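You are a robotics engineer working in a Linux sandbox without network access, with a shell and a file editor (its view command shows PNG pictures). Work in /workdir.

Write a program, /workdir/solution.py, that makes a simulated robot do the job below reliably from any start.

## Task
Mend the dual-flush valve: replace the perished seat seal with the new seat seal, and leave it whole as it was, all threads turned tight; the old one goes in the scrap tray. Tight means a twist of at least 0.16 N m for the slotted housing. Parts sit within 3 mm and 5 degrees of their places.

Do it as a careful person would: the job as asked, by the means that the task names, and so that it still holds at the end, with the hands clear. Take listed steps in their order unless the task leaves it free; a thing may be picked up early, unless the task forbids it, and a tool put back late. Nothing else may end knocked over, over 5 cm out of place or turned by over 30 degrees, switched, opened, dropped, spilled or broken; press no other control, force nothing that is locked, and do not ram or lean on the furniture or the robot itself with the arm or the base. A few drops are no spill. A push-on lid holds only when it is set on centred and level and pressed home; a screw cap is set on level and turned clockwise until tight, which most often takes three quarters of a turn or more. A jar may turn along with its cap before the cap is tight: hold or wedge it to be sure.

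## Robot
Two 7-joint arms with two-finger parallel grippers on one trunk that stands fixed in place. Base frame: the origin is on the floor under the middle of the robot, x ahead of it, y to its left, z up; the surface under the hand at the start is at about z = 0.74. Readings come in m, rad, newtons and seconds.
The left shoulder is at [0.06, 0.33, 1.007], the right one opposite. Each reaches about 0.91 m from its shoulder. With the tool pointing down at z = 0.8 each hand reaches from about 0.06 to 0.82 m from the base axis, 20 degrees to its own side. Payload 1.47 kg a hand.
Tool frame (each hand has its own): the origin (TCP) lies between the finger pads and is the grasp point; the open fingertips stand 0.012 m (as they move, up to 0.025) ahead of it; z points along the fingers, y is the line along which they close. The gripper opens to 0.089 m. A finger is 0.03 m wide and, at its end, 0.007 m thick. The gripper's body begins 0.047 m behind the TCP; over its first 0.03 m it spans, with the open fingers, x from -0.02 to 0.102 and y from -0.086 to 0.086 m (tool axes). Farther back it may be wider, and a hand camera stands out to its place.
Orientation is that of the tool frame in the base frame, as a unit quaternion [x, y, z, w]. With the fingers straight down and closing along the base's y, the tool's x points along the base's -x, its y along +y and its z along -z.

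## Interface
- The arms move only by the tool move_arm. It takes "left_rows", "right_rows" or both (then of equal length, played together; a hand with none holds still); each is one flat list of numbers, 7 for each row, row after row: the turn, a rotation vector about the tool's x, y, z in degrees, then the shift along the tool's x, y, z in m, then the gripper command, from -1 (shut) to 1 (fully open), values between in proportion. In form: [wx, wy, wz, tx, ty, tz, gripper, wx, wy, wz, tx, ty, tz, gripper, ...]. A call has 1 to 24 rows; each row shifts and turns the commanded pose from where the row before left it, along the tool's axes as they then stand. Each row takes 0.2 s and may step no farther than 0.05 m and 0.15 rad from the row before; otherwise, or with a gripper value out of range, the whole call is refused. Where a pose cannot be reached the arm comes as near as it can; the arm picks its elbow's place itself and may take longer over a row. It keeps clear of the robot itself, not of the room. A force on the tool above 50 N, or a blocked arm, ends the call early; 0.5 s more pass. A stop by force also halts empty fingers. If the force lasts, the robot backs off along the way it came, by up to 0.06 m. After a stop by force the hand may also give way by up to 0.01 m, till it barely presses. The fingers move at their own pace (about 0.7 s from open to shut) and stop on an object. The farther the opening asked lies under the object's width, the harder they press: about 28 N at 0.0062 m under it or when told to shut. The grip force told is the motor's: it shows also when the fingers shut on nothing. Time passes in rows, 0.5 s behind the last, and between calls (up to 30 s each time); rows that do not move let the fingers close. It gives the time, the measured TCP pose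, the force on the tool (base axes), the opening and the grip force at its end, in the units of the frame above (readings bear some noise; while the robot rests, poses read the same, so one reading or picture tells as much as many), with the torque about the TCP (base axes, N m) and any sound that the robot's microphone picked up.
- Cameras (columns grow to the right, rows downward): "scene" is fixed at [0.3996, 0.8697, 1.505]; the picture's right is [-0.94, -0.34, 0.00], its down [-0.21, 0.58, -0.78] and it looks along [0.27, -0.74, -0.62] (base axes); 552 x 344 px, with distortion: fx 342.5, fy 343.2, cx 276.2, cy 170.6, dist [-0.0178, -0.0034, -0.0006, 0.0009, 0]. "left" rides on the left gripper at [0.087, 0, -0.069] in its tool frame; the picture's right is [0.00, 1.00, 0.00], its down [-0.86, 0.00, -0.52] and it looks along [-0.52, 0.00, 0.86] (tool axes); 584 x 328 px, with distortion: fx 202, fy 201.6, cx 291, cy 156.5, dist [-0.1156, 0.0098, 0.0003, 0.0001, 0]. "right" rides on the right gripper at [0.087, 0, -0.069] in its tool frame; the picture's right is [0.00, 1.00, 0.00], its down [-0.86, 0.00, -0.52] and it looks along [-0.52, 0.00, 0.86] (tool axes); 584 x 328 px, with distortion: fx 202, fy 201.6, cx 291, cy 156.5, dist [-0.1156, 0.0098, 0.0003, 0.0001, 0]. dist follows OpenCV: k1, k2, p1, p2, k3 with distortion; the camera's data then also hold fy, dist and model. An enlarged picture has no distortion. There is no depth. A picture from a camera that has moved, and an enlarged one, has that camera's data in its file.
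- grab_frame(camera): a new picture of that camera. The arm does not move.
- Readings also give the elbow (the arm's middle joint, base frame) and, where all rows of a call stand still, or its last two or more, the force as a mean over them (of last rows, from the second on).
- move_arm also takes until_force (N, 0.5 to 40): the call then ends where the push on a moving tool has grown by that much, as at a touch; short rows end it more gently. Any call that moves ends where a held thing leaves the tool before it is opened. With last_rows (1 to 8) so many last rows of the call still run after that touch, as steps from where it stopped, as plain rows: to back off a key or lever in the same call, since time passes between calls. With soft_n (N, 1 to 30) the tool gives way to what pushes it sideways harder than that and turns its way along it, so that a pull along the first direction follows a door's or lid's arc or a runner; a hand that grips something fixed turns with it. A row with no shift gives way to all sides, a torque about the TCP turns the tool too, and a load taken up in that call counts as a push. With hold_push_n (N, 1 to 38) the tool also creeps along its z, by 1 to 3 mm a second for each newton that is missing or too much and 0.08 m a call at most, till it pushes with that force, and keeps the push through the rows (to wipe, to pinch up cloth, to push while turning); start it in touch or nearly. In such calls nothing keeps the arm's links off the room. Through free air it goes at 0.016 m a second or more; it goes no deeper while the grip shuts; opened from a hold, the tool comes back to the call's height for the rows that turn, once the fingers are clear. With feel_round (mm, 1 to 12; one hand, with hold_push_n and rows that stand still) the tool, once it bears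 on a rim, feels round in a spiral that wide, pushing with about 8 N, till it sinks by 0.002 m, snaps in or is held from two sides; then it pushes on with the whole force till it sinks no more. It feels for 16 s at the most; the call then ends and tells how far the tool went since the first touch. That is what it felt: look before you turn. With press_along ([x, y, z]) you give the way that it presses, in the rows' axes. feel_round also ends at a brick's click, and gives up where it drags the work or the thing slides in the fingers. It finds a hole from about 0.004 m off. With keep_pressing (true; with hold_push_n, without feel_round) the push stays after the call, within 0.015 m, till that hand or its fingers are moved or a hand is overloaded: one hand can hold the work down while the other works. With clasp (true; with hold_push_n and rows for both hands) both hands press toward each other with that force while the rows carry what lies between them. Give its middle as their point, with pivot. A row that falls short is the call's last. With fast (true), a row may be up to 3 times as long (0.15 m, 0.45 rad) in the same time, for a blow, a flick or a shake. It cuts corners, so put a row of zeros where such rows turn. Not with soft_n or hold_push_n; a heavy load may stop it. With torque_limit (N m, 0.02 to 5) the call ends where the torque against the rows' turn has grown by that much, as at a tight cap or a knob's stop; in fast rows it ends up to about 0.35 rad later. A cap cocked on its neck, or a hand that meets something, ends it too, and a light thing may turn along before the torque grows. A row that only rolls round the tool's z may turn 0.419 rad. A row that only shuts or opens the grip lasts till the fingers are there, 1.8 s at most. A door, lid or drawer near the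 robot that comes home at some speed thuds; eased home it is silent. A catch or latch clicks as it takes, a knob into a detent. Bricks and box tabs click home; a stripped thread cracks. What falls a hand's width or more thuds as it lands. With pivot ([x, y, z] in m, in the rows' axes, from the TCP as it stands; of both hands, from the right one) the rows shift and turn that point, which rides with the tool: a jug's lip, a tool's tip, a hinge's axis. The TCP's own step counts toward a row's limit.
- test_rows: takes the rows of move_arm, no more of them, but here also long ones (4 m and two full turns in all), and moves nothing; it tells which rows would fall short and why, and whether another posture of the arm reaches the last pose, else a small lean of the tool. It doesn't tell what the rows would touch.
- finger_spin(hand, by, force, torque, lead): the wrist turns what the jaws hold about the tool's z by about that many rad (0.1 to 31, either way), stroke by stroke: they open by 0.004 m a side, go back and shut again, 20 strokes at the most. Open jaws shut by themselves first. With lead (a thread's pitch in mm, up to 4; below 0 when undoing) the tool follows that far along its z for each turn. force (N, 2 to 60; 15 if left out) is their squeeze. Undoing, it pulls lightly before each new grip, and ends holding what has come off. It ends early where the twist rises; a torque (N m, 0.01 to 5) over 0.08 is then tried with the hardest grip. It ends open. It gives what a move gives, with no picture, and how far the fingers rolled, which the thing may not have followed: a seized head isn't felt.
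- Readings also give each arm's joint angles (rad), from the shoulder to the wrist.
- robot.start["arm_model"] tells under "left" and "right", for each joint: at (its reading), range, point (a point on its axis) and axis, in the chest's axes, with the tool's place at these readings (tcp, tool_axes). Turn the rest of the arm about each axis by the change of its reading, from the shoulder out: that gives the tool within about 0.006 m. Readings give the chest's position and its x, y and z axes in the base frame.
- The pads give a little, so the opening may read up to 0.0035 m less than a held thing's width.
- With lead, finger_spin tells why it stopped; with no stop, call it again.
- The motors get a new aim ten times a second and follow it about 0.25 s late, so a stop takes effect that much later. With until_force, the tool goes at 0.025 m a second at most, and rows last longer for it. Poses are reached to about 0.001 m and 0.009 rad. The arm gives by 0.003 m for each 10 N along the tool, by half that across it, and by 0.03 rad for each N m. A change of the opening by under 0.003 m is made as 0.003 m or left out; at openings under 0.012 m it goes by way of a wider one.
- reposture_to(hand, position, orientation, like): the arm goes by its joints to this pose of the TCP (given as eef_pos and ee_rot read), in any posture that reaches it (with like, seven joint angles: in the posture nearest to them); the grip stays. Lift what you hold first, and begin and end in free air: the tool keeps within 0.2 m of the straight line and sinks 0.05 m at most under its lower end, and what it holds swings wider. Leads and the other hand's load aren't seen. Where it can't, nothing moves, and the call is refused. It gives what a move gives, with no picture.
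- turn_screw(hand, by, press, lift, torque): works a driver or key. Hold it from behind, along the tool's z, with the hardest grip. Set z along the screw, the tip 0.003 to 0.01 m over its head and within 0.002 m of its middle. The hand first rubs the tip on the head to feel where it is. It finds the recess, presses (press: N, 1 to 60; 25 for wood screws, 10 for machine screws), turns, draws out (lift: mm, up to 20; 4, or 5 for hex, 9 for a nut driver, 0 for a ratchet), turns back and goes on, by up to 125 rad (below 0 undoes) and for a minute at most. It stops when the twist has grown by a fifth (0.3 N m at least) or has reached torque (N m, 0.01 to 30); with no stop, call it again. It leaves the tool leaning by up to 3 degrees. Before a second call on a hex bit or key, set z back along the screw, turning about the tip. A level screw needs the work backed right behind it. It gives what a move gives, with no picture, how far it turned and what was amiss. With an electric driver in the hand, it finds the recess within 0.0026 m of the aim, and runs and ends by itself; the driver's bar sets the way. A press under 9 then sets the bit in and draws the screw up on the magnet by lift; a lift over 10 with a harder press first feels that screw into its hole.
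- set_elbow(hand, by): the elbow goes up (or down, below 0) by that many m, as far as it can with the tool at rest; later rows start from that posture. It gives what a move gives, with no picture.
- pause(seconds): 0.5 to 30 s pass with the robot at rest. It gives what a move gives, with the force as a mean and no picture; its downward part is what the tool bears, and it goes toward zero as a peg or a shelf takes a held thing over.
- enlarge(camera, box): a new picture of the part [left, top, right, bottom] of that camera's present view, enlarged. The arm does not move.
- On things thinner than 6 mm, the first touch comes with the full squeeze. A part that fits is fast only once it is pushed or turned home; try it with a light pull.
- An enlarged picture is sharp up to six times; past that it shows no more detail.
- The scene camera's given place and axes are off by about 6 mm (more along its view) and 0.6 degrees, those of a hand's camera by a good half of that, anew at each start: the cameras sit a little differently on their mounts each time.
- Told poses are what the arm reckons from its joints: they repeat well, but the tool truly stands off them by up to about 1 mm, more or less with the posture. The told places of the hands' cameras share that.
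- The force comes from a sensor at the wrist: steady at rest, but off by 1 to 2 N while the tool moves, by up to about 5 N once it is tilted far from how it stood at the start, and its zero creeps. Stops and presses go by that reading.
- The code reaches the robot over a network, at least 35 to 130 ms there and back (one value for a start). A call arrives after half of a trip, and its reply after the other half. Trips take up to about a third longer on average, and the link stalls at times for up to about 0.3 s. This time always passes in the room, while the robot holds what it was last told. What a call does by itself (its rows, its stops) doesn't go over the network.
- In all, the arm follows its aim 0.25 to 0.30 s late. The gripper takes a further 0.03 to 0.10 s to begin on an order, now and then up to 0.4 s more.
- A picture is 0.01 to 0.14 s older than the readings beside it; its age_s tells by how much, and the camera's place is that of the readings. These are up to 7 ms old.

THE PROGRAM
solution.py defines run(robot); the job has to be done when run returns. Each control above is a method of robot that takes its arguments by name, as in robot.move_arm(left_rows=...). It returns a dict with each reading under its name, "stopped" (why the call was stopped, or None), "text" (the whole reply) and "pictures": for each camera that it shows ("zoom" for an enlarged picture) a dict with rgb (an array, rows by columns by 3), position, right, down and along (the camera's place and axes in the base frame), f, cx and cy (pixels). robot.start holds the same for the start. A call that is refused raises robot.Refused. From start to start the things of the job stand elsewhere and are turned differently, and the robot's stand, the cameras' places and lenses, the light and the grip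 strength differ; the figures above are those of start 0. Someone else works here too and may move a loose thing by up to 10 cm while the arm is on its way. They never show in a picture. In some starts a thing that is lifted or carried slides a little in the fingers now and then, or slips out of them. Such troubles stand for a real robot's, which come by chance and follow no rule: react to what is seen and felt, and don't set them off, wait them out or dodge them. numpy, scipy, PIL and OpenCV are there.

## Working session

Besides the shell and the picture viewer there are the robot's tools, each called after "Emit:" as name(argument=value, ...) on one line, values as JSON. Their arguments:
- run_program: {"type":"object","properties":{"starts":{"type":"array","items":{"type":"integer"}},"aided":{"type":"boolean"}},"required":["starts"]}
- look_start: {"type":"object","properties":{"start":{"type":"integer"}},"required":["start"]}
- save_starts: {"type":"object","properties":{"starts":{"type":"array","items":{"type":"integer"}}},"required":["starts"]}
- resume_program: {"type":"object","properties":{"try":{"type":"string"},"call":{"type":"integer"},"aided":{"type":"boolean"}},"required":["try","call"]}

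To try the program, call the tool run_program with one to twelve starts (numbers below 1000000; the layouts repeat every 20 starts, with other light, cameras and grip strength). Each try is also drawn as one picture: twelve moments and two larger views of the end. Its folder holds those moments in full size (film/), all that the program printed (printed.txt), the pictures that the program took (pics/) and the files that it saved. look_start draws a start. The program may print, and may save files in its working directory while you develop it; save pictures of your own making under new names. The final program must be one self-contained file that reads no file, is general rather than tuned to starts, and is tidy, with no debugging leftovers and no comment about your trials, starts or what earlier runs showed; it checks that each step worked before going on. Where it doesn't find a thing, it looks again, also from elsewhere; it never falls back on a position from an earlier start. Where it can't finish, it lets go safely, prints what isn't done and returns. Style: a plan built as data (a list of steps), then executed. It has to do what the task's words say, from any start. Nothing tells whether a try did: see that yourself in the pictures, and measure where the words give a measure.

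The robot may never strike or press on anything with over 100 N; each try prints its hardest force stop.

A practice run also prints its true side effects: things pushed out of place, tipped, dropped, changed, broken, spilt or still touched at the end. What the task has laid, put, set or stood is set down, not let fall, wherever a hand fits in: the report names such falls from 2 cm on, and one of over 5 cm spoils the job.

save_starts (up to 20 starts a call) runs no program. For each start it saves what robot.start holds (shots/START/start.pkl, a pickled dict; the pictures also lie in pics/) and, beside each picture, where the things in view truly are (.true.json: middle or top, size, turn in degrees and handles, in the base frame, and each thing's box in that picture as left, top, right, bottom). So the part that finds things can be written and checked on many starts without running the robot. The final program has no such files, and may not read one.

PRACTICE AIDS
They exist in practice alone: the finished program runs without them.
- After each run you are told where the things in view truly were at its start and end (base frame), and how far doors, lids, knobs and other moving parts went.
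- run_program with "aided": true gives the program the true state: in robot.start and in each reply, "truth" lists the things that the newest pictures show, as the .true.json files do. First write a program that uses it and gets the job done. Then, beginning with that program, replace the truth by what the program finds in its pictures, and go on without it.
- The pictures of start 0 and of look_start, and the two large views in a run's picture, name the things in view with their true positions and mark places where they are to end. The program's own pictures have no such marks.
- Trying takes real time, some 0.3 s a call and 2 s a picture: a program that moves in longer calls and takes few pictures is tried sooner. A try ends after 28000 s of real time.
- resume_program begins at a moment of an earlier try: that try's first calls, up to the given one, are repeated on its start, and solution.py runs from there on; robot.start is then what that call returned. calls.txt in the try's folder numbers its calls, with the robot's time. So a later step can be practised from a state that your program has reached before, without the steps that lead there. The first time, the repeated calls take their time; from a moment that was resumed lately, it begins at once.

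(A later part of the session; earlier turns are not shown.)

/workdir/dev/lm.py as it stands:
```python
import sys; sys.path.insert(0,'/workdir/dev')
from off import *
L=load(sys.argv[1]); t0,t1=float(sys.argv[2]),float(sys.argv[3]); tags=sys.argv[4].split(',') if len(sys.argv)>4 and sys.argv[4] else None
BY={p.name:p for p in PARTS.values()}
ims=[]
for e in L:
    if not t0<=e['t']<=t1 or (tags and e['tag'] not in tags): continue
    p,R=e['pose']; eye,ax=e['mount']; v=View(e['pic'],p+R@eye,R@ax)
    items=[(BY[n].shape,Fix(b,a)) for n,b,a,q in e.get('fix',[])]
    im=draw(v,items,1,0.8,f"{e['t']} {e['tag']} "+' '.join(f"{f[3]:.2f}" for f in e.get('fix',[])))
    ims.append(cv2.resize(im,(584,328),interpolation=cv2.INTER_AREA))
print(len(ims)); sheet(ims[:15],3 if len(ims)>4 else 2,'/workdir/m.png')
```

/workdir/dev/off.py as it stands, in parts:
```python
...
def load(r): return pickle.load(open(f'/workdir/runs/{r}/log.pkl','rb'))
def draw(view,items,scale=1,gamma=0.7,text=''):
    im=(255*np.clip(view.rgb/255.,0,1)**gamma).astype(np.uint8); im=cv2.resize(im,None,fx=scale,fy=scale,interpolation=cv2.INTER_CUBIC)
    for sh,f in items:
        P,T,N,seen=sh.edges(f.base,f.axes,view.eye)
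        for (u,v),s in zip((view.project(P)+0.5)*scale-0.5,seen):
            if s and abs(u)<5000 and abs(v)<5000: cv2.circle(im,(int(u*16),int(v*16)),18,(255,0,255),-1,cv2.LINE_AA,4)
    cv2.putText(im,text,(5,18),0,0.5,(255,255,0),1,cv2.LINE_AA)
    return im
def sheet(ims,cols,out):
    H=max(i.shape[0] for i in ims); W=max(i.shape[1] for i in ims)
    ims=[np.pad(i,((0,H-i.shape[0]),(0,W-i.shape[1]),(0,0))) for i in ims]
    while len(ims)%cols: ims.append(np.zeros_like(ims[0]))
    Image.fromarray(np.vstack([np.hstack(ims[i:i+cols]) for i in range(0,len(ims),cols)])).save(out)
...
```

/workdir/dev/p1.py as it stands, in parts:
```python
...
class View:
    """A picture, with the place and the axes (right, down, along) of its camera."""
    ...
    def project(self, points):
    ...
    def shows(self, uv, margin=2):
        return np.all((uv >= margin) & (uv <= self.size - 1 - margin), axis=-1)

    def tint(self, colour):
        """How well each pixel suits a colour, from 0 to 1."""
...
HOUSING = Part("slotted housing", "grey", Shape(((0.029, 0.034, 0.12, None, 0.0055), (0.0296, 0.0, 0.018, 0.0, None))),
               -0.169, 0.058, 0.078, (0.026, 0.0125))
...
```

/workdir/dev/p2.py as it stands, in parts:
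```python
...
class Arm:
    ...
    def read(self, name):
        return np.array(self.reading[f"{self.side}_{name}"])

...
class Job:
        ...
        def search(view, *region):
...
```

Emit:
run_program(starts=[0,1,2,3,4,5,6,7,8,9,10,11], aided=true)

```text
start 0: the program ran to its end; ended at 1426 s after 1070 calls; force stops 0; side effects: none; picture: runs/031_start0/film.png
truly, at the start (base frame, m): new seat seal middle [0.623, 0.455, 0.76], turned -83.0 degrees; stop collar middle [0.61, 0.16, 0.934], turned -90.0 degrees; slotted housing middle [0.61, 0.16, 0.865], turned -90.0 degrees; top cap middle [0.61, 0.16, 0.974], turned -90.0 degrees; perished seat seal middle [0.61, 0.16, 0.825], turned -90.0 degrees; scrap top [0.612, -0.101, 0.744], turned -57.0 degrees
truly, at the end (base frame, m): new seat seal middle [0.609, 0.16, 0.825], turned -52.0 degrees; lift disc middle [0.609, 0.16, 0.837], turned -56.0 degrees; half-flush float middle [0.61, 0.159, 0.865], turned -84.0 degrees; ballast ring middle [0.497, 0.225, 0.758], turned 165.0 degrees; stop collar middle [0.383, -0.075, 0.749], turned -27.0 degrees; slotted housing middle [0.45, -0.241, 0.8], turned -142.0 degrees; top cap middle [0.451, 0.04, 0.751], turned -10.0 degrees; perished seat seal middle [0.604, -0.119, 0.748], turned 79.0 degrees; scrap top [0.61, -0.125, 0.744], turned -52.0 degrees
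Trouble while trying to fit the ballast ring: the fingers missed the ballast ring
Trouble while trying to fit the ballast ring: the ballast ring isn't where it seemed to be
Trouble while trying to fit the ballast ring: the ballast ring isn't where it seemed to be
Trouble while trying to fit the ballast ring: the ballast ring isn't where it seemed to be
Trouble while trying to fit the ballast ring: the ballast ring isn't where it seemed to be
Trouble while trying to fit the ballast ring: the ballast ring isn't where it seemed to be
Trouble while trying to fit the ballast ring: the ballast ring isn't where it seemed to be
Not done: fit the ballast ring; fit the housing; screw the housing tight; fit the stop collar; press on the top cap

start 1: the program ran to its end; ended at 682 s after 437 calls; force stops 0; side effects: none; picture: runs/031_start1/film.png
truly, at the start (base frame, m): new seat seal middle [0.684, 0.12, 0.76], turned -103.0 degrees; stop collar middle [0.66, -0.19, 0.934], turned -90.0 degrees; slotted housing middle [0.66, -0.19, 0.865], turned -90.0 degrees; top cap middle [0.66, -0.19, 0.974], turned -90.0 degrees; scrap top [0.666, -0.514, 0.744], turned -127.0 degrees
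truly, at the end (base frame, m): new seat seal middle [0.684, 0.12, 0.76], turned -103.0 degrees; lift disc middle [0.66, -0.19, 0.837], turned -90.0 degrees; half-flush float middle [0.66, -0.19, 0.865], turned -90.0 degrees; ballast ring middle [0.66, -0.19, 0.891], turned -90.0 degrees; stop collar middle [0.52, -0.349, 0.749], turned -53.0 degrees; slotted housing middle [0.494, -0.1, 0.769], turned -111.0 degrees; top cap middle [0.477, -0.139, 0.751], turned -3.0 degrees; perished seat seal middle [0.66, -0.19, 0.825], turned -90.0 degrees; scrap top [0.666, -0.514, 0.744], turned -127.0 degrees
Trouble while trying to take off the housing: the hand can't get at the place of the slotted housing
Trouble while trying to take off the housing: the fingers missed the slotted housing
Trouble while trying to take off the housing: the slotted housing isn't where it seemed to be
Trouble while trying to take off the housing: the slotted housing isn't where it seemed to be
Trouble while trying to take off the housing: something is in the hand's way
Trouble while trying to take off the housing: the slotted housing isn't where it seemed to be
Trouble while trying to take off the housing: the slotted housing isn't where it seemed to be
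Not done: take off the housing; take off the ballast ring; take off the float; take off the lift disc; lay the perished seal in the scrap tray; fit the new seal; fit the

start 2: the program ran to its end; ended at 625 s after 424 calls; force stops 0; side effects: none; picture: runs/031_start2/film.png
truly, at the start (base frame, m): new seat seal middle [0.599, 0.245, 0.76], turned -64.0 degrees; stop collar middle [0.61, -0.04, 0.934], turned -90.0 degrees; slotted housing middle [0.61, -0.04, 0.865], turned -90.0 degrees; top cap middle [0.61, -0.04, 0.974], turned -90.0 degrees; scrap top [0.649, -0.351, 0.744], turned -115.0 degrees
truly, at the end (base frame, m): new seat seal middle [0.599, 0.245, 0.76], turned -64.0 degrees; lift disc middle [0.61, -0.04, 0.837], turned -90.0 degrees; half-flush float middle [0.61, -0.04, 0.865], turned -90.0 degrees; ballast ring middle [0.61, -0.04, 0.891], turned -90.0 degrees; stop collar middle [0.509, -0.219, 0.749], turned 123.0 degrees; slotted housing middle [0.374, 0.016, 0.769], turned -69.0 degrees; top cap middle [0.438, -0.067, 0.751], turned -80.0 degrees; perished seat seal middle [0.61, -0.04, 0.825], turned -90.0 degrees; scrap top [0.649, -0.351, 0.744], turned -115.0 degrees
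Trouble while trying to take off the housing: the slotted housing isn't where it seemed to be
Trouble while trying to take off the housing: the slotted housing isn't where it seemed to be
Trouble while trying to take off the housing: the slotted housing isn't where it seemed to be
Trouble while trying to take off the housing: the slotted housing isn't where it seemed to be
Trouble while trying to take off the housing: the slotted housing isn't where it seemed to be
Trouble while trying to take off the housing: the slotted housing isn't where it seemed to be
Trouble while trying to take off the housing: the fingers missed the slotted housing
Not done: take off the housing; take off the ballast ring; take off the float; take off the lift disc; lay the perished seal in the scrap tray; fit the new seal; fit the

start 3: the program ran to its end; ended at 1060 s after 840 calls; force stops 0; side effects: none; picture: runs/031_start3/film.png
truly, at the start (base frame, m): new seat seal middle [0.608, 0.276, 0.76], turned -63.0 degrees; stop collar middle [0.61, -0.04, 0.934], turned -90.0 degrees; slotted housing middle [0.61, -0.04, 0.865], turned -90.0 degrees; top cap middle [0.61, -0.04, 0.974], turned -90.0 degrees; perished seat seal middle [0.61, -0.04, 0.825], turned -90.0 degrees; scrap top [0.659, -0.313, 0.744], turned -70.0 degrees
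truly, at the end (base frame, m): new seat seal middle [0.608, 0.276, 0.76], turned -63.0 degrees; lift disc middle [0.61, -0.04, 0.837], turned -90.0 degrees; half-flush float middle [0.217, -0.374, 0.763], turned -178.0 degrees; ballast ring middle [0.51, -0.199, 0.746], turned 27.0 degrees; stop collar middle [0.473, 0.126, 0.749], turned -17.0 degrees; slotted housing middle [0.291, 0.24, 0.8], turned -84.0 degrees; top cap middle [0.429, -0.039, 0.751], turned -106.0 degrees; perished seat seal middle [0.61, -0.04, 0.825], turned -90.0 degrees; scrap top [0.659, -0.313, 0.744], turned -70.0 degrees
Trouble while trying to take off the float: the half-flush float is nowhere to be seen
Trouble while trying to take off the float: the half-flush float is nowhere to be seen
Trouble while trying to take off the float: the half-flush float is nowhere to be seen
Trouble while trying to take off the float: the half-flush float is nowhere to be seen
Trouble while trying to take off the float: the half-flush float is nowhere to be seen
Trouble while trying to take off the float: the half-flush float is nowhere to be seen
Trouble while trying to take off the float: the half-flush float is nowhere to be seen
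Not done: take off the float; take off the lift disc; lay the perished seal in the scrap tray; fit the new seal; fit the lift disc; fit the float; fit the ballast ring; f

start 4: the program ran to its end; ended at 480 s after 326 calls; force stops 0; side effects: dv housing on the floor; picture: runs/031_start4/film.png
truly, at the start (base frame, m): new seat seal middle [0.676, 0.093, 0.76], turned -84.0 degrees; stop collar middle [0.66, -0.19, 0.934], turned -90.0 degrees; slotted housing middle [0.66, -0.19, 0.865], turned -90.0 degrees; top cap middle [0.66, -0.19, 0.974], turned -90.0 degrees; scrap top [0.68, -0.416, 0.744], turned -89.0 degrees
truly, at the end (base frame, m): new seat seal middle [0.676, 0.093, 0.76], turned -84.0 degrees; lift disc middle [0.66, -0.19, 0.837], turned -90.0 degrees; half-flush float middle [0.66, -0.19, 0.865], turned -90.0 degrees; ballast ring middle [0.66, -0.19, 0.891], turned -90.0 degrees; stop collar middle [0.5, -0.009, 0.749], turned 163.0 degrees; slotted housing middle [1.035, -2.364, 0.029], turned 144.0 degrees; top cap middle [0.482, -0.13, 0.751], turned -69.0 degrees; perished seat seal middle [0.66, -0.19, 0.825], turned -90.0 degrees; scrap top [0.681, -0.417, 0.744], turned -89.0 degrees
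Trouble while trying to take off the housing: the slotted housing isn't where it seemed to be
Trouble while trying to take off the housing: the slotted housing isn't where it seemed to be
Trouble while trying to take off the housing: the fingers missed the slotted housing
Trouble while trying to take off the housing: the fingers missed the slotted housing
Trouble while trying to take off the housing: the slotted housing isn't where it seemed to be
Trouble while trying to take off the housing: the slotted housing isn't where it seemed to be
Trouble while trying to take off the housing: the fingers missed the slotted housing
Not done: take off the housing; take off the ballast ring; take off the float; take off the lift disc; lay the perished seal in the scrap tray; fit the new seal; fit the

start 5: the program ran to its end; ended at 791 s after 554 calls; force stops 0; side effects: none; picture: runs/031_start5/film.png
truly, at the start (base frame, m): new seat seal middle [0.623, 0.428, 0.76], turned -80.0 degrees; stop collar middle [0.61, 0.16, 0.934], turned -90.0 degrees; slotted housing middle [0.61, 0.16, 0.865], turned -90.0 degrees; top cap middle [0.61, 0.16, 0.974], turned -90.0 degrees; scrap top [0.593, -0.108, 0.744], turned -75.0 degrees
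truly, at the end (base frame, m): new seat seal middle [0.623, 0.428, 0.76], turned -80.0 degrees; lift disc middle [0.61, 0.16, 0.837], turned -90.0 degrees; half-flush float middle [0.61, 0.16, 0.865], turned -90.0 degrees; ballast ring middle [0.61, 0.16, 0.891], turned -90.0 degrees; stop collar middle [0.39, -0.079, 0.749], turned -179.0 degrees; slotted housing middle [0.817, 0.488, 0.769], turned -33.0 degrees; top cap middle [0.45, 0.04, 0.751], turned 41.0 degrees; perished seat seal middle [0.61, 0.16, 0.825], turned -90.0 degrees; scrap top [0.593, -0.108, 0.744], turned -75.0 degrees
Trouble while trying to take off the housing: the slotted housing isn't where it seemed to be
Trouble while trying to take off the housing: the slotted housing isn't where it seemed to be
Trouble while trying to take off the housing: something is in the hand's way
Trouble while trying to take off the housing: the slotted housing isn't where it seemed to be
Trouble while trying to take off the housing: the slotted housing isn't where it seemed to be
Trouble while trying to take off the housing: the slotted housing isn't where it seemed to be
Trouble while trying to take off the housing: the slotted housing isn't where it seemed to be
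Not done: take off the housing; take off the ballast ring; take off the float; take off the lift disc; lay the perished seal in the scrap tray; fit the new seal; fit the

start 6: the program ran to its end; ended at 1221 s after 871 calls; force stops 0; side effects: none; picture: runs/031_start6/film.png
truly, at the start (base frame, m): new seat seal middle [0.654, -0.029, 0.76], turned -91.0 degrees; stop collar middle [0.61, -0.34, 0.934], turned -90.0 degrees; slotted housing middle [0.61, -0.34, 0.865], turned -90.0 degrees; top cap middle [0.61, -0.34, 0.974], turned -90.0 degrees; scrap top [0.592, -0.584, 0.744], turned -75.0 degrees
truly, at the end (base frame, m): new seat seal middle [0.655, -0.086, 0.75], turned 91.0 degrees; lift disc middle [0.392, 0.019, 0.748], turned 162.0 degrees; half-flush float middle [0.352, -0.72, 0.76], turned 143.0 degrees; ballast ring middle [0.451, -0.081, 0.746], turned 58.0 degrees; stop collar middle [0.43, -0.619, 0.749], turned 171.0 degrees; slotted housing middle [0.473, 0.121, 0.8], turned -81.0 degrees; top cap middle [0.512, -0.18, 0.751], turned -45.0 degrees; perished seat seal middle [0.585, -0.581, 0.748], turned -136.0 degrees; scrap top [0.592, -0.584, 0.744], turned -75.0 degrees
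Trouble while trying to fit the new seal: the new seat seal isn't where it seemed to be
Trouble while trying to fit the new seal: the new seat seal isn't where it seemed to be
Trouble while trying to fit the new seal: the new seat seal isn't where it seemed to be
Trouble while trying to fit the new seal: the new seat seal isn't where it seemed to be
Trouble while trying to fit the new seal: the new seat seal isn't where it seemed to be
Trouble while trying to fit the new seal: the new seat seal isn't where it seemed to be
Trouble while trying to fit the new seal: the new seat seal isn't where it seemed to be
Not done: fit the new seal; fit the lift disc; fit the float; fit the ballast ring; fit the housing; screw the housing tight; fit the stop collar; press on the top cap

start 7: the program ran to its end; ended at 215 s after 160 calls; force stops 0; side effects: dv cap on the floor; picture: runs/031_start7/film.png
truly, at the start (base frame, m): new seat seal middle [0.642, 0.372, 0.76], turned -82.0 degrees; stop collar middle [0.61, 0.06, 0.934], turned -90.0 degrees; slotted housing middle [0.61, 0.06, 0.865], turned -90.0 degrees; top cap middle [0.61, 0.06, 0.974], turned -90.0 degrees; scrap top [0.657, -0.233, 0.744], turned -59.0 degrees
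truly, at the end (base frame, m): new seat seal middle [0.642, 0.372, 0.76], turned -82.0 degrees; lift disc middle [0.61, 0.06, 0.837], turned -90.0 degrees; stop collar middle [0.61, 0.06, 0.934], turned -90.0 degrees; slotted housing middle [0.61, 0.06, 0.865], turned -90.0 degrees; perished seat seal middle [0.61, 0.06, 0.825], turned -90.0 degrees; scrap top [0.657, -0.233, 0.744], turned -59.0 degrees
Trouble while trying to take off the top cap: the fingers missed the top cap
Trouble while trying to take off the top cap: the fingers missed the top cap
Trouble while trying to take off the top cap: the top cap isn't where it seemed to be
Trouble while trying to take off the top cap: the top cap isn't where it seemed to be
Trouble while trying to take off the top cap: the top cap isn't where it seemed to be
Trouble while trying to take off the top cap: the top cap isn't where it seemed to be
Trouble while trying to take off the top cap: the top cap isn't where it seemed to be
Not done: take off the top cap; take off the stop collar; unscrew the housing; take off the housing; take off the ballast ring; take off the float; take off the lift disc

start 8: the program ran to its end; ended at 572 s after 427 calls; force stops 0; side effects: none; picture: runs/031_start8/film.png
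truly, at the start (base frame, m): new seat seal middle [0.659, 0.198, 0.76], turned -94.0 degrees; stop collar middle [0.66, -0.09, 0.934], turned -90.0 degrees; slotted housing middle [0.66, -0.09, 0.865], turned -90.0 degrees; top cap middle [0.66, -0.09, 0.974], turned -90.0 degrees; scrap top [0.647, -0.344, 0.744], turned -64.0 degrees
truly, at the end (base frame, m): 
Trouble while trying to take off the housing: the slotted housing isn't where it seemed to be
Trouble while trying to take off the housing: the slotted housing isn't where it seemed to be
Trouble while trying to take off the housing: the slotted housing isn't where it seemed to be
Trouble while trying to take off the housing: the slotted housing isn't where it seemed to be
Trouble while trying to take off the housing: the slotted housing isn't where it seemed to be
Trouble while trying to take off the housing: the fingers missed the slotted housing
Trouble while trying to take off the housing: the slotted housing isn't where it seemed to be
Not done: take off the housing; take off the ballast ring; take off the float; take off the lift disc; lay the perished seal in the scrap tray; fit the new seal; fit the

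start 9: the program ran to its end; ended at 484 s after 361 calls; force stops 0; side effects: none; picture: runs/031_start9/film.png
truly, at the start (base frame, m): new seat seal middle [0.634, 0.261, 0.76], turned -99.0 degrees; stop collar middle [0.61, -0.04, 0.934], turned -90.0 degrees; slotted housing middle [0.61, -0.04, 0.865], turned -90.0 degrees; top cap middle [0.61, -0.04, 0.974], turned -90.0 degrees; scrap top [0.617, -0.266, 0.744], turned -74.0 degrees
truly, at the end (base frame, m): new seat seal middle [0.634, 0.261, 0.76], turned -99.0 degrees; lift disc middle [0.61, -0.04, 0.837], turned -90.0 degrees; half-flush float middle [0.61, -0.04, 0.865], turned -90.0 degrees; ballast ring middle [0.61, -0.04, 0.891], turned -90.0 degrees; stop collar middle [0.47, 0.12, 0.749], turned -7.0 degrees; slotted housing middle [0.367, 0.063, 0.769], turned 124.0 degrees; top cap middle [0.434, -0.068, 0.751], turned 12.0 degrees; perished seat seal middle [0.61, -0.04, 0.825], turned -90.0 degrees; scrap top [0.617, -0.266, 0.744], turned -74.0 degrees
Trouble while trying to take off the housing: the slotted housing isn't where it seemed to be
Trouble while trying to take off the housing: the slotted housing isn't where it seemed to be
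Trouble while trying to take off the housing: the slotted housing isn't where it seemed to be
Trouble while trying to take off the housing: the slotted housing isn't where it seemed to be
Trouble while trying to take off the housing: the slotted housing isn't where it seemed to be
Trouble while trying to take off the housing: the slotted housing isn't where it seemed to be
Trouble while trying to take off the housing: the slotted housing isn't where it seemed to be
Not done: take off the housing; take off the ballast ring; take off the float; take off the lift disc; lay the perished seal in the scrap tray; fit the new seal; fit the

start 10: the program ran to its end; ended at 653 s after 462 calls; force stops 0; side effects: none; picture: runs/031_start10/film.png
truly, at the start (base frame, m): new seat seal middle [0.651, 0.123, 0.76], turned -93.0 degrees; stop collar middle [0.66, -0.19, 0.934], turned -90.0 degrees; slotted housing middle [0.66, -0.19, 0.865], turned -90.0 degrees; top cap middle [0.66, -0.19, 0.974], turned -90.0 degrees; scrap top [0.672, -0.462, 0.744], turned -83.0 degrees
truly, at the end (base frame, m): new seat seal middle [0.678, 0.118, 0.76], turned -102.0 degrees; lift disc middle [0.66, -0.19, 0.837], turned -90.0 degrees; half-flush float middle [0.66, -0.19, 0.865], turned -92.0 degrees; ballast ring middle [0.613, -0.142, 0.764], turned -80.0 degrees; stop collar middle [0.517, -0.344, 0.749], turned -27.0 degrees; slotted housing middle [0.462, -0.571, 0.8], turned 94.0 degrees; top cap middle [0.48, -0.131, 0.751], turned -52.0 degrees; perished seat seal middle [0.66, -0.19, 0.825], turned -90.0 degrees; scrap top [0.672, -0.462, 0.744], turned -83.0 degrees
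Trouble while trying to take off the ballast ring: the fingers missed the ballast ring
Trouble while trying to take off the ballast ring: the ballast ring isn't where it seemed to be
Trouble while trying to take off the ballast ring: the ballast ring isn't where it seemed to be
Trouble while trying to take off the ballast ring: the ballast ring isn't where it seemed to be
Trouble while trying to take off the ballast ring: the fingers missed the ballast ring
Trouble while trying to take off the ballast ring: the ballast ring isn't where it seemed to be
Trouble while trying to take off the ballast ring: the ballast ring isn't where it seemed to be
Not done: take off the ballast ring; take off the float; take off the lift disc; lay the perished seal in the scrap tray; fit the new seal; fit the lift disc; fit the flo

start 11: the program ran to its end; ended at 441 s after 403 calls; force stops 0; side effects: dv collar on the floor; picture: runs/031_start11/film.png
truly, at the start (base frame, m): new seat seal middle [0.625, 0.311, 0.76], turned -71.0 degrees; stop collar middle [0.61, 0.06, 0.934], turned -90.0 degrees; slotted housing middle [0.61, 0.06, 0.865], turned -90.0 degrees; top cap middle [0.61, 0.06, 0.974], turned -90.0 degrees; scrap top [0.628, -0.193, 0.744], turned -88.0 degrees
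truly, at the end (base frame, m): new seat seal middle [0.625, 0.311, 0.76], turned -71.0 degrees; lift disc middle [0.61, 0.06, 0.837], turned -90.0 degrees; slotted housing middle [0.61, 0.06, 0.865], turned -90.0 degrees; top cap middle [0.431, 0.039, 0.751], turned -120.0 degrees; perished seat seal middle [0.61, 0.06, 0.825], turned -90.0 degrees; scrap top [0.628, -0.193, 0.744], turned -88.0 degrees
Trouble while trying to take off the stop collar: the stop collar is nowhere to be seen
Trouble while trying to take off the stop collar: the stop collar is nowhere to be seen
Trouble while trying to take off the stop collar: the stop collar is nowhere to be seen
Trouble while trying to take off the stop collar: the stop collar is nowhere to be seen
Trouble while trying to take off the stop collar: the stop collar is nowhere to be seen
Trouble while trying to take off the stop collar: the stop collar is nowhere to be seen
Trouble while trying to take off the stop collar: the stop collar is nowhere to be seen
Not done: take off the stop collar; unscrew the housing; take off the housing; take off the ballast ring; take off the float; take off the lift disc; lay the perished sea
```

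```bash
cd /workdir; for s in 2 9; do echo == $s; grep -v "^     slide\|^  hand" runs/031_start$s/dev.txt | cut -c1-150 | sed -n '6,62p'; done
```

```text
== 2
# take off the top cap t=16.8 call=18
   ! t=27.1 ['heard: pop']
   ! t=31.4 ['heard: thud']
  DROP mode 0
Trouble while trying to take off the top cap: dropped on purpose
  LOSS top cap t 34.0 hand at [-0.072  0.     0.276] now (array([-0.059, -0.023,  0.029]), 0) True
  spot top cap t=38.4 q=0.98 tilt=0.0 err=[6.2, -2.7, -5.6] T=0 yaw=-81.0
  exam top cap t=38.4 q=0.73 tilt=176.1 err=[1.6, -0.5, -2.9] T=0 yaw=-81.0
  choose right pick at [-0.06 -0.02] d 0.55 lean 20 swing 8 room -3.8 cost 0.123 spent 2
  near top cap t=46.3 q=0.86 tilt=176.1 err=[0.1, 0.4, -1.1] T=0 yaw=-81.0
  closed gap 0.0304 [0.52, 0.4, -0.03, 2.22, -0.19, 0.18, -2.83]
   ! t=54.7 ['test_rows', 'right hand would fall short: row 2, 3 (row 2: joint 7 at its end (1 is at the shoulder); short by 0.063 m and 1.065 rad; an
   ! t=58.6 ['test_rows', 'right hand would fall short: row 3, 4 (row 3: joint 1, 7 at its end (1 is at the shoulder); short by 0.107 m and 0.75 rad; 
  choose right lay at [-0.19  0.01] d 0.47 lean -67 swing 88 room 11.0 cost 0.02 spent 2
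  spot top cap t=81.2 q=0.98 tilt=90.0 err=[-0.3, 0.1, 0.9] T=90 yaw=-139.0 ax=135
  exam top cap t=81.2 q=0.98 tilt=90.0 err=[0.6, -0.3, 0.0] T=90 yaw=-139.0 ax=-50
  choose right pick at [-0.19  0.  ] d 0.47 lean -48 swing 89 room 27.8 cost 0.05 spent 1
  near top cap t=92.0 q=1.00 tilt=90.0 err=[-0.3, 0.1, -1.0] T=90 yaw=-139.0 ax=-49
  closed gap 0.0307 [0.35, 0.56, 0.01, 2.02, 0.9, 1.12, -2.54]
  choose right lay at [-0.19 -0.  ] d 0.46 lean 42 swing 16 room 76.1 cost 0.018 spent 1
  spot top cap t=121.2 q=1.00 tilt=0.0 err=[1.5, 0.7, 0.4] T=0 yaw=-79.0
  exam top cap t=121.2 q=0.86 tilt=0.0 err=[1.3, 0.0, 0.2] T=0 yaw=-79.0
  choose right pick at [-0.18 -0.  ] d 0.47 lean 42 swing 16 room 66.2 cost 0.0 spent 1
  near top cap t=129.9 q=1.00 tilt=0.0 err=[-0.9, 0.7, 0.5] T=0 yaw=-79.0
  choose right lay at [-0.19 -0.  ] d 0.47 lean 42 swing 16 room 68.9 cost 0.018 spent 1
  near top cap t=153.4 q=1.00 tilt=0.0 err=[-0.5, -0.1, 0.6] T=0 yaw=-79.0
# take off the stop collar t=153.4 call=117
   ! t=169.8 ['heard: thud']
  DROP mode 0
Trouble while trying to take off the stop collar: dropped on purpose
  LOSS stop collar t 172.4 hand at [-0.016 -0.03   0.277] now (array([-0.205,  0.016,  0.009]), 0) True
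Trouble while trying to take off the stop collar: the fingers missed the stop collar
  spot stop coll t=190.7 NONE true=([0.405, -0.023, 0.749], 0) seen=True
  spot stop coll t=192.6 NONE true=([0.405, -0.023, 0.749], 0) seen=True
  spot stop coll t=194.8 q=0.92 tilt=0.0 err=[-0.9, -3.0, 0.4] T=0 yaw=95.0
  exam stop coll t=194.8 q=0.93 tilt=0.0 err=[-0.4, -0.0, -0.6] T=0 yaw=95.0
  choose right pick at [-0.21  0.02] d 0.46 lean 42 swing 73 room 14.2 cost 0.0 spent 2
  near stop coll t=205.1 q=1.00 tilt=0.0 err=[0.2, 0.2, 0.3] T=0 yaw=95.0
  choose right lay at [-0.11 -0.18] d 0.46 lean 43 swing 16 room 56.0 cost 0.021 spent 1
  near stop coll t=230.6 q=1.00 tilt=0.0 err=[0.7, 0.2, 0.1] T=0 yaw=123.0
# unscrew the housing t=230.6 call=179
  palm -46.7 [0.38, 0.56, 0.15, 1.38, -0.09, 1.2, -2.82]
  unstraddle wound -0.5 T [ 0.02 -0.03  0.01] grips 0
# take off the housing t=284.0 call=210
   ! t=302.3 ['heard: thud']
  DROP mode 2
Trouble while trying to take off the housing: dropped on purpose
  LOSS slotted housing t 304.9 hand at [-0.214  0.094  0.28 ] now (array([-0.236,  0.055,  0.029]), 90) True
  spot slotted h t=309.4 q=0.52 tilt=180.0 err=[-36.5, 8.3, 31.4] T=90 yaw=-69.0
  exam slotted h t=309.4 q=0.65 tilt=161.1 err=[-46.4, 3.9, 37.0] T=90 yaw=-69.0 ax=66
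  choose right pick at [-0.27  0.02] d 0.42 lean -30 swing 13 room 66.9 cost 0.127 spent 2
  near slotted h t=319.1 NONE true=([0.374, 0.016, 0.769], 90) seen=True
Trouble while trying to take off the housing: the slotted housing isn't where it seemed to be
  spot slotted h t=326.3 NONE true=([0.374, 0.016, 0.769], 90) seen=True
  spot slotted h t=327.9 q=0.60 tilt=90.0 err=[321.4, -376.9, 1.0] T=90 yaw=-69.0 ax=180
  exam slotted h t=333.5 NONE true=([0.374, 0.016, 0.769], 90) seen=True
  spot slotted h t=333.5 q=0.53 tilt=90.0 err=[498.1, -175.9, 1.0] T=90 yaw=-69.0 ax=180
== 9
# take off the top cap t=13.8 call=18
   ! t=23.5 ['heard: pop']
   ! t=29.6 ['heard: thud']
  DROP mode 2
Trouble while trying to take off the top cap: dropped on purpose
  LOSS top cap t 32.2 hand at [-0.088 -0.004  0.327] now (array([-0.154, -0.037,  0.01 ]), 180) True
  spot top cap t=36.7 q=1.00 tilt=0.0 err=[1.4, 0.3, 0.8] T=180 yaw=-49.0
  exam top cap t=36.7 q=0.93 tilt=180.0 err=[-1.6, 0.8, 0.5] T=180 yaw=-49.0
  choose right pick at [-0.16 -0.04] d 0.46 lean 20 swing 16 room 51.3 cost 0.122 spent 2
  near top cap t=45.5 q=0.93 tilt=180.0 err=[0.6, 0.0, 0.8] T=180 yaw=-49.0
  closed gap 0.0308 [0.99, 0.28, -0.4, 2.54, -0.18, 0.01, -2.64]
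   ! t=53.8 ['test_rows', 'right hand would fall short: row 2, 3 (row 2: joint 1, 7 at its end (1 is at the shoulder); short by 0.027 m and 0.96 rad; 
   ! t=60.4 ['reposture_to', '']
  choose right lay at [-0.19  0.02] d 0.47 lean -70 swing -88 room 69.1 cost 0.018 spent 1
  spot top cap t=81.4 q=0.96 tilt=90.0 err=[-2.7, 0.4, 1.3] T=90 yaw=38.0 ax=-45
  exam top cap t=81.4 q=0.89 tilt=90.0 err=[-1.4, 2.5, 0.7] T=90 yaw=38.0 ax=-52
  choose right pick at [-0.17 -0.01] d 0.48 lean 20 swing -91 room 22.3 cost 0.05 spent 1
  near top cap t=91.9 q=1.00 tilt=90.0 err=[0.5, -0.6, 1.1] T=90 yaw=38.0 ax=-52
  closed gap 0.0308 [-0.18, 0.51, 0.72, 2.16, 0.02, 0.65, 1.38]
  choose right lay at [-0.19  0.01] d 0.47 lean -70 swing -88 room 67.9 cost 0.018 spent 1
  spot top cap t=123.5 q=1.00 tilt=0.0 err=[-1.6, 1.0, 0.8] T=0 yaw=-22.0
  exam top cap t=123.5 q=0.80 tilt=0.0 err=[-1.7, 1.0, 0.6] T=0 yaw=-22.0
  choose right pick at [-0.19 -0.  ] d 0.46 lean 42 swing 16 room 70.5 cost 0.0 spent 1
  near top cap t=132.2 q=0.93 tilt=0.0 err=[0.0, 0.5, 1.9] T=0 yaw=-22.0
   ! t=134.7 ['right hand out of reach, approached as far as the arm can: row 5 (row 5: joint 3, 7 at its end (1 is at the shoulder); short by 0.007 m
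Trouble while trying to take off the top cap: a pose was out of reach
   ! t=146.2 ['reposture_to', '']
  spot top cap t=147.2 q=1.00 tilt=180.0 err=[-3.0, -0.5, 0.8] T=0 yaw=-22.0
  exam top cap t=147.2 q=0.77 tilt=0.0 err=[-1.8, 0.4, 0.6] T=0 yaw=-22.0
  choose right pick at [-0.19  0.  ] d 0.47 lean 42 swing 36 room 78.8 cost 0.0 spent 2
  near top cap t=156.4 q=0.95 tilt=0.0 err=[-0.6, 0.3, 0.5] T=0 yaw=-22.0
  choose right lay at [-0.19 -0.  ] d 0.47 lean 42 swing 16 room 68.3 cost 0.018 spent 1
  near top cap t=179.9 q=0.98 tilt=0.0 err=[-0.3, -0.0, 0.6] T=0 yaw=-3.0
# take off the stop collar t=179.9 call=136
   ! t=195.0 ['test_rows', 'right hand would fall short: row 1 (row 1: the arm is stretched; short by 0.016 m and 0.401 rad; no clear posture reaches 
   ! t=196.4 ['heard: thud']
  DROP mode 2
Trouble while trying to take off the stop collar: dropped on purpose
  LOSS stop collar t 199.0 hand at [-0.047  0.054  0.276] now (array([-0.046,  0.037,  0.026]), 0) True
  spot stop coll t=203.4 q=0.90 tilt=0.0 err=[3.0, 1.6, -5.2] T=0 yaw=-78.0
  exam stop coll t=203.4 q=0.87 tilt=1.9 err=[-0.2, 2.6, 0.2] T=0 yaw=-78.0
  choose right pick at [-0.05  0.04] d 0.6 lean 42 swing 72 room -5.7 cost 0.0 spent 2
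  near stop coll t=212.6 q=0.53 tilt=0.0 err=[-1.4, 0.9, -4.2] T=0 yaw=-78.0
  choose right lay at [-0.15  0.16] d 0.6 lean 43 swing 16 room 44.6 cost 0.021 spent 1
  near stop coll t=238.3 q=0.98 tilt=0.0 err=[1.4, 0.6, -0.1] T=0 yaw=-7.0
# unscrew the housing t=238.3 call=182
  palm -47.5 [0.69, 0.57, -0.28, 1.38, 0.16, 1.22, -2.96]
  unstraddle wound -0.1 T [0. 0. 0.] grips 0
# take off the housing t=291.7 call=213
   ! t=311.6 ['heard: thud']
  DROP mode 1
Trouble while trying to take off the housing: dropped on purpose
  LOSS slotted housing t 314.2 hand at [-0.138  0.051  0.341] now (array([-0.243,  0.102,  0.028]), 90) True
  spot slotted h t=318.8 NONE true=([0.367, 0.063, 0.769], 90) seen=True
  spot slotted h t=320.4 q=0.53 tilt=90.0 err=[-152.8, 104.3, 1.4] T=90 yaw=124.0 ax=-90
  exam slotted h t=325.0 NONE true=([0.367, 0.063, 0.769], 90) seen=True
  spot slotted h t=325.0 NONE true=([0.367, 0.063, 0.769], 90) seen=True
```

```bash
cd /workdir; python3 - <<'E'
import sys; sys.path.insert(0,'/workdir/dev')
from off import *
import glob
ims=[]
for r in sorted(glob.glob('runs/031_*')):
    L=pickle.load(open(r+'/log.pkl','rb')); n=0
    for e in L:
        t=e['truth'].get(HOUSING.name)
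        if not t or abs(t['tilt']-90)>10 or e['pic']['f']>340 and e['pic']['f']<345 or e['tag'] not in('examine','overlook','measure'): continue
        p,R=e['pose']; eye,ax=e['mount']; v=View(e['pic'],p+R@eye,R@ax)
        if not v.shows(v.project(np.array(t['centre'])),60): continue
        im=draw(v,[],1,0.8,f"{r[9:]} {e['t']} {e['tag']}")
        ims.append(cv2.resize(im,(584,328),interpolation=cv2.INTER_AREA)); n+=1
        if n==1: ims.append(cv2.resize((np.dstack([v.tint('grey')]*3)*255).astype(np.uint8),(584,328)))
        if n>=2: break
print(len(ims)); sheet(ims[:15],3,'/workdir/m.png')
E
```

```text
24
```

View /workdir/m.png

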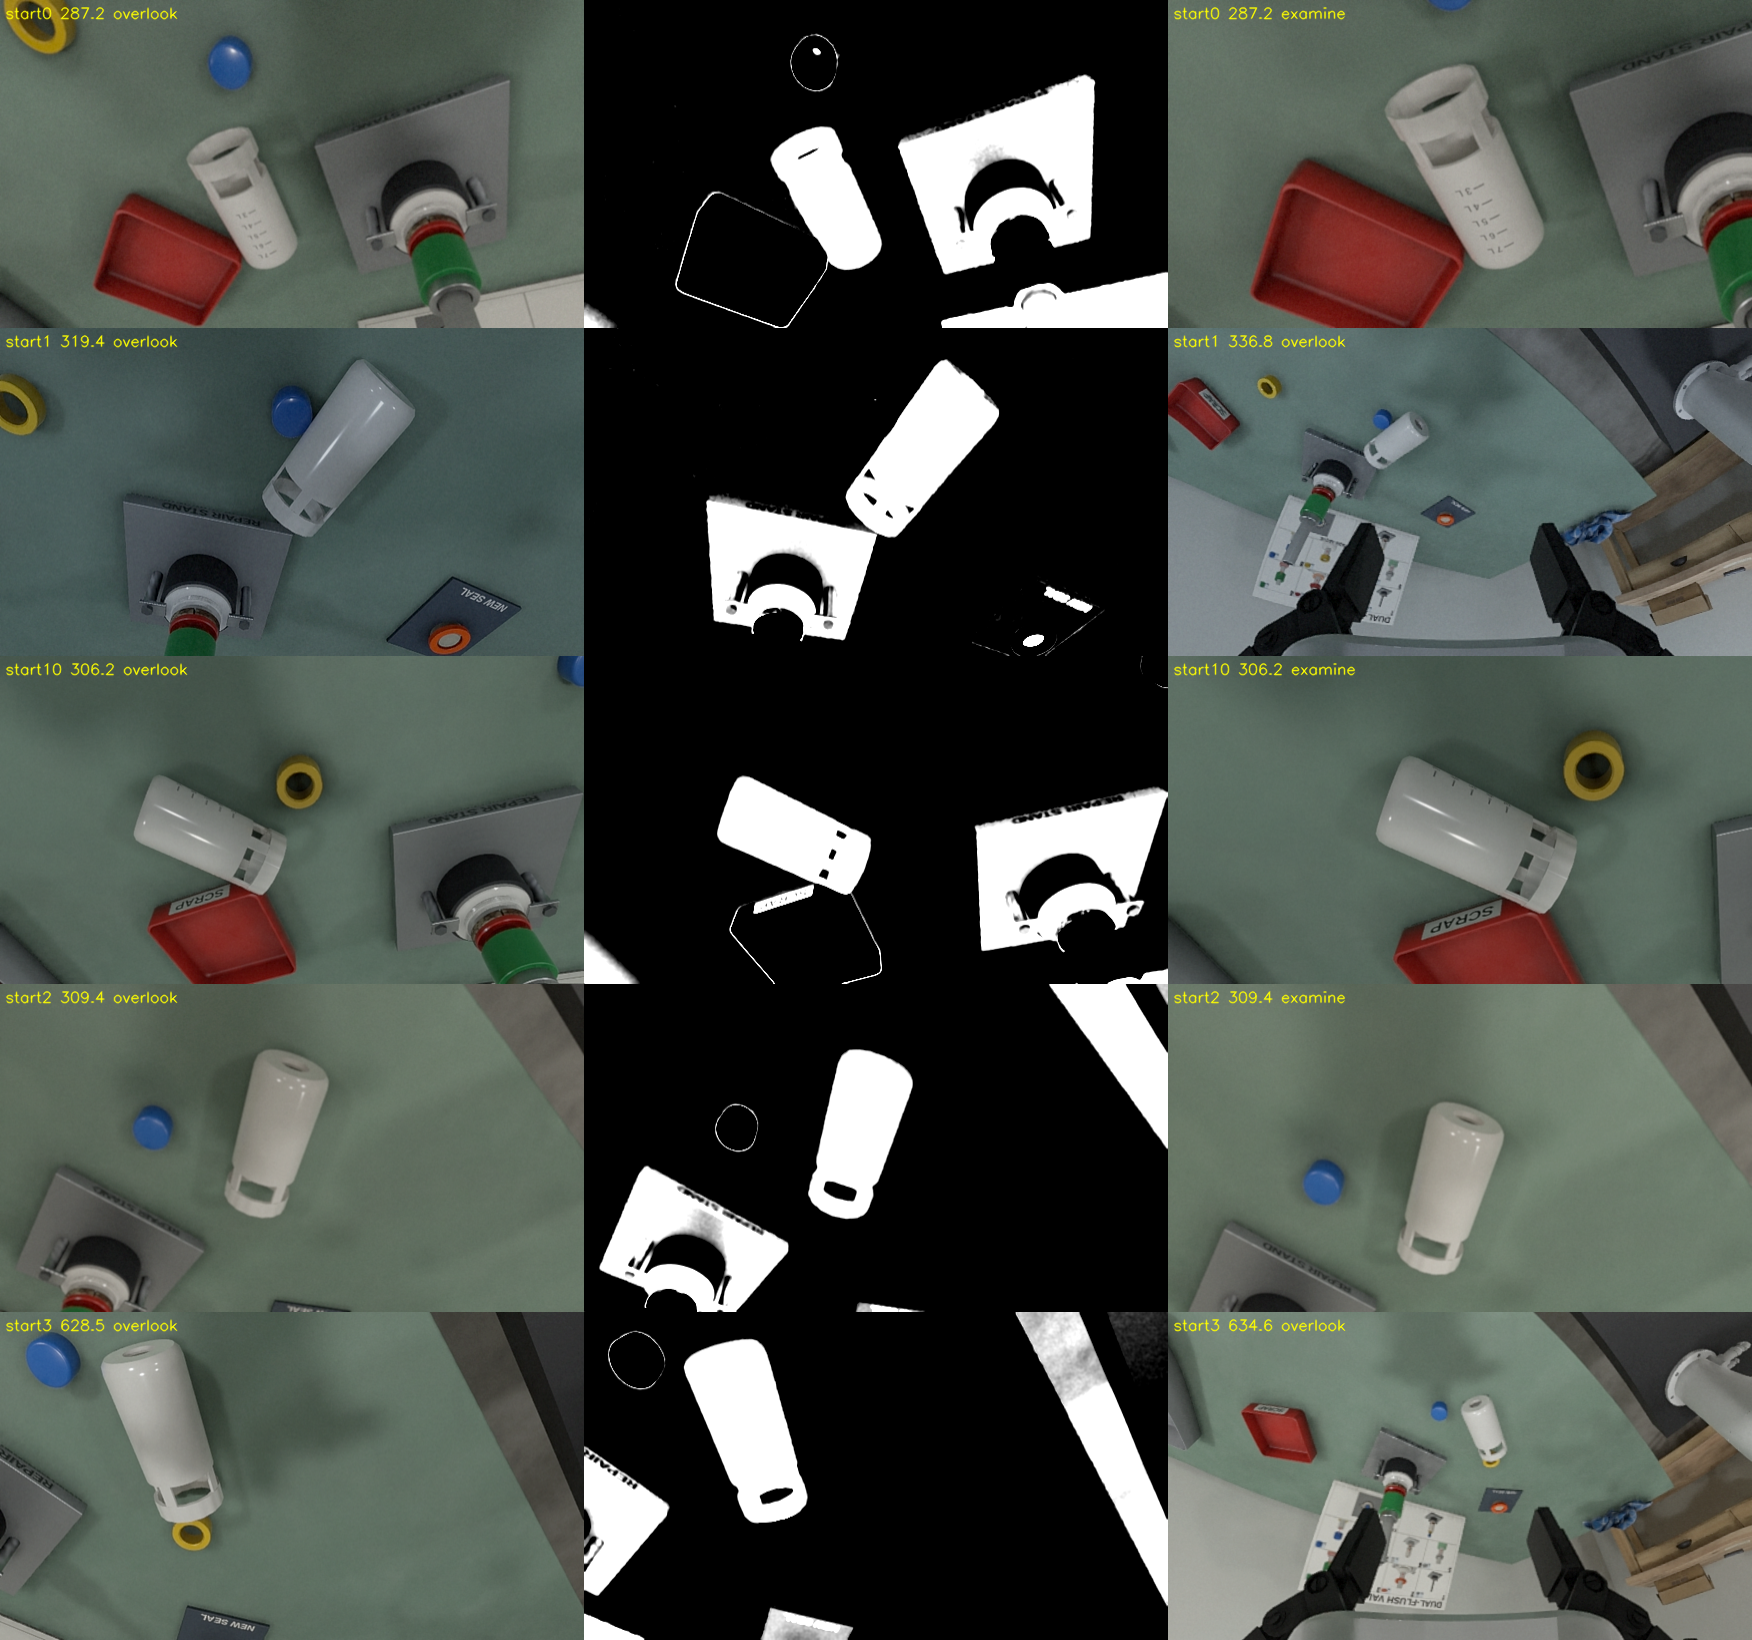

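```bash
cd /workdir; cat > dev/ep.py <<'E'
"""one line per drop episode"""
import sys,glob,re
for r in sorted(glob.glob(f'/workdir/runs/{sys.argv[1]}*')):
    T=open(r+'/dev.txt').read().split('\n# ')
    for i,b in enumerate(T):
        L=b.split('\n'); loss=[l for l in L if 'LOSS' in l]
        tr=[l.split(': ',1)[1] for l in L if l.startswith('Trouble') and 'on purpose' not in l]
        if not loss and not tr: continue
        t0=float(re.search(r't=([\d.]+)',L[0])[1]); t1=float(re.search(r't=([\d.]+)',T[i+1])[1]) if i+1<len(T) else 0
        m=re.search(r'now \(array\(\[(.*?)\]\), (\d+)',loss[0]) if loss else None
        short=lambda s:'miss' if 'missed' in s else 'notthere' if "isn't where" in s else 'unseen' if 'nowhere' in s else 'reach' if 'reach' in s else 'way' if "hand's way" in s else 'left' if 'left the' in s else s[-28:]
        print(r.split('_start')[1],L[0].split(' t=')[0][:26].ljust(26),int(t0),int(t1-t0),(re.sub(' +','',m[1]),int(m[2])) if m else '','FAIL' if 'Not done' in T[min(i+1,len(T)-1)] and i+2==len(T) else '',[short(s) for s in tr])
E
python3 dev/ep.py 031; python3 -c "
import pickle
L=pickle.load(open('runs/031_start2/log.pkl','rb'))
print([e for e in L if e['t']>309][0]['truth']['slotted housing'])"
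```

```text
0 take off the top cap       13 124 ('-0.389,-0.181,0.016', 90)  ['miss']
0 take off the stop collar   137 68 ('-0.014,-0.266,0.013', 180)  []
0 take off the housing       260 156 ('-0.052,-0.155,0.029', 90)  []
0 take off the ballast ring  417 208 ('-0.171,0.176,0.018', 90)  ['notthere', 'notthere', 'notthere']
0 take off the float         626 108 ('-0.033,0.166,0.023', 90)  []
0 take off the lift disc     734 68 ('-0.15,-0.162,0.008', 0)  []
0 lay the perished seal in t 803 68 ('-0.113,-0.209,0.004', 0)  []
0 fit the new seal           871 72 ('-0.034,0.157,0.004', 180)  []
0 fit the lift disc          944 150 ('-0.116,-0.089,0.008', 180)  ['t the place of the lift disc', 'pose is now the measured one']
0 fit the float              1094 80 ('0.119,0.256,0.02', 180)  []
0 fit the ballast ring       1175 246 ('-0.113,0.065,0.018', 90) FAIL ['miss', 'notthere', 'notthere', 'notthere', 'notthere', 'notthere', 'notthere']
1 take off the top cap       15 157 ('-0.101,-0.025,0.011', 180)  ['miss']
1 take off the stop collar   172 66 ('-0.26,-0.463,0.009', 0)  []
1 take off the housing       293 383 ('-0.166,0.088,0.029', 90) FAIL ['place of the slotted housing', 'miss', 'notthere', 'notthere', 'way', 'notthere', 'notthere']
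10 take off the top cap       14 60 ('-0.072,0.026,0.028', 0)  []
10 take off the stop collar   75 142 ('-0.193,-0.325,0.008', 180)  ['left']
10 take off the housing       277 152 ('-0.124,-0.237,0.028', 90)  ['left']
10 take off the ballast ring  429 218 ('-0.048,0.049,0.023', 0) FAIL ['miss', 'notthere', 'notthere', 'notthere', 'miss', 'notthere', 'notthere']
11 take off the top cap       14 57 ('-0.073,-0.007,0.028', 0)  []
11 take off the stop collar   72 365 ('0.132,-0.601,-0.722', 90) FAIL ['unseen', 'unseen', 'unseen', 'unseen', 'unseen', 'unseen', 'unseen']
2 take off the top cap       16 136 ('-0.059,-0.023,0.029', 0)  []
2 take off the stop collar   153 77 ('-0.205,0.016,0.009', 0)  ['miss']
2 take off the housing       284 336 ('-0.236,0.055,0.029', 90) FAIL ['notthere', 'notthere', 'notthere', 'notthere', 'notthere', 'notthere', 'miss']
3 take off the top cap       14 458 ('-0.021,0.068,0.034', 90)  ['miss', 'way', " top cap won't stand upright", 'notthere']
3 take off the stop collar   472 72 ('-0.25,-0.048,0.009', 180)  []
3 take off the housing       602 122 ('-0.206,0.09,0.029', 90)  []
3 take off the ballast ring  725 66 ('-0.046,-0.132,0.006', 180)  []
3 take off the float         791 264 ('-0.375,-0.333,0.023', 90) FAIL ['unseen', 'unseen', 'unseen', 'unseen', 'unseen', 'unseen', 'unseen']
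4 take off the top cap       15 136 ('-0.093,0.039,0.018', 117)  []
4 take off the stop collar   151 55 ('-0.068,0.02,0.028', 180)  []
4 take off the housing       261 212 ('-0.525,-0.866,-0.71', 90) FAIL ['notthere', 'notthere', 'miss', 'miss', 'notthere', 'notthere', 'miss']
5 take off the top cap       12 431 ('-0.16,-0.055,0.011', 180)  ['left', 'notthere', 'reach', 'reach']
5 take off the stop collar   444 60 ('-0.05,-0.052,0.027', 0)  []
5 take off the housing       557 229 ('0.202,0.33,0.029', 90) FAIL ['notthere', 'notthere', 'way', 'notthere', 'notthere', 'notthere', 'notthere']
6 take off the top cap       17 56 ('-0.041,0.065,0.029', 0)  []
6 take off the stop collar   73 112 ('-0.048,-0.227,0.023', 90)  []
6 take off the housing       239 246 ('-0.014,0.107,0.029', 90)  ['notthere']
6 take off the ballast ring  485 119 ('-0.001,-0.,0.151', 0)  ['left']
6 take off the float         605 112 ('-0.182,-0.174,0.023', 90)  []
6 take off the lift disc     717 168 ('-0.176,0.275,0.017', 25)  []
6 lay the perished seal in t 886 112 ('-0.036,-0.064,0.022', 0)  []
6 fit the new seal           998 218  FAIL ['notthere', 'notthere', 'notthere', 'notthere', 'notthere', 'notthere', 'notthere', 'notthere']
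7 take off the top cap       14 193 ('-0.665,-0.873,-0.724', 90) FAIL ['miss', 'miss', 'notthere', 'notthere', 'notthere', 'notthere', 'notthere']
8 take off the top cap       14 181 ('-0.229,-0.004,0.011', 180)  ['reach']
8 take off the stop collar   195 111 ('-0.087,0.371,0.019', 90)  []
8 take off the housing       360 207 ('-0.,0.,0.125', 0) FAIL ['notthere', 'notthere', 'notthere', 'notthere', 'notthere', 'miss', 'notthere']
9 take off the top cap       13 166 ('-0.154,-0.037,0.01', 180)  ['reach']
9 take off the stop collar   179 58 ('-0.046,0.037,0.026', 0)  []
9 take off the housing       291 188 ('-0.243,0.102,0.028', 90) FAIL ['notthere', 'notthere', 'notthere', 'notthere', 'notthere', 'notthere', 'notthere']
{'name': 'slotted housing', 'centre': [0.374, 0.016, 0.769], 'size': [0.059, 0.059, 0.12], 'yaw': -69.0, 'tilt': 90, 'foot_top_z': [0.735, 0.804]}
```

```bash
cd /workdir; python3 dev/lm.py 031_start0 417 560 examine,measure; cp m.png m1.png;  python3 dev/lm.py 031_start10 429 560 examine,measure,overlook; grep -A32 "LOSS ballast" runs/031_start0/dev.txt | grep -v "^     slide" | cut -c1-140 | head -24
```

```text
15
25
  LOSS ballast ring t 444.0 hand at [-0.093  0.172  0.342] now (array([-0.171,  0.176,  0.018]), 90) True
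  spot ballast r t=449.7 q=0.62 tilt=90.0 err=[214.3, 82.7, -0.2] T=90 yaw=134.0 ax=90
  exam ballast r t=449.7 q=0.73 tilt=42.4 err=[215.6, 86.9, -2.5] T=90 yaw=134.0 ax=-152
  choose left pick at [0.02 0.3 ] d 0.58 lean 20 swing 16 room 5.2 cost 0.05 spent 2
  near ballast r t=460.2 NONE true=([0.439, 0.336, 0.758], 90) seen=True
Trouble while trying to take off the ballast ring: the ballast ring isn't where it seemed to be
  spot ballast r t=467.1 NONE true=([0.439, 0.336, 0.758], 90) seen=True
  spot ballast r t=468.5 q=0.56 tilt=0.0 err=[229.3, -19.0, -12.2] T=90 yaw=134.0
  exam ballast r t=468.5 NONE true=([0.439, 0.336, 0.758], 90) seen=True
  spot ballast r t=468.5 q=0.51 tilt=90.0 err=[142.9, 13.5, -0.2] T=90 yaw=134.0 ax=0
  exam ballast r t=468.5 q=0.69 tilt=69.7 err=[141.2, 13.1, -1.8] T=90 yaw=134.0 ax=8
  choose left pick at [-0.04  0.25] d 0.51 lean 0 swing -166 room 6.7 cost 0.057 spent 3
  near ballast r t=482.8 NONE true=([0.439, 0.336, 0.758], 90) seen=True
Trouble while trying to take off the ballast ring: the ballast ring isn't where it seemed to be
  spot ballast r t=495.4 q=0.61 tilt=0.0 err=[228.0, 9.4, -12.2] T=90 yaw=134.0
  exam ballast r t=495.4 NONE true=([0.439, 0.336, 0.758], 90) seen=True
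  spot ballast r t=495.4 q=0.60 tilt=90.0 err=[232.5, 87.1, -0.2] T=90 yaw=134.0 ax=90
  exam ballast r t=495.4 q=0.58 tilt=63.5 err=[240.4, 78.8, -0.4] T=90 yaw=134.0 ax=-0
   ! t=495.4 ['test_rows', 'left hand would fall short: row 1, 2, 3 (row 1: joint 7 at its end (1 is at the shoulder); short by 0.052 m and 
   ! t=504.7 ['reposture_to', '']
  choose left pick at [0.04 0.33] d 0.61 lean 0 swing 165 room 10.3 cost 0.05 spent 4
  near ballast r t=512.0 NONE true=([0.439, 0.336, 0.758], 90) seen=True
Trouble while trying to take off the ballast ring: the ballast ring isn't where it seemed to be
   ! t=522.0 ['reposture_to', '']
```

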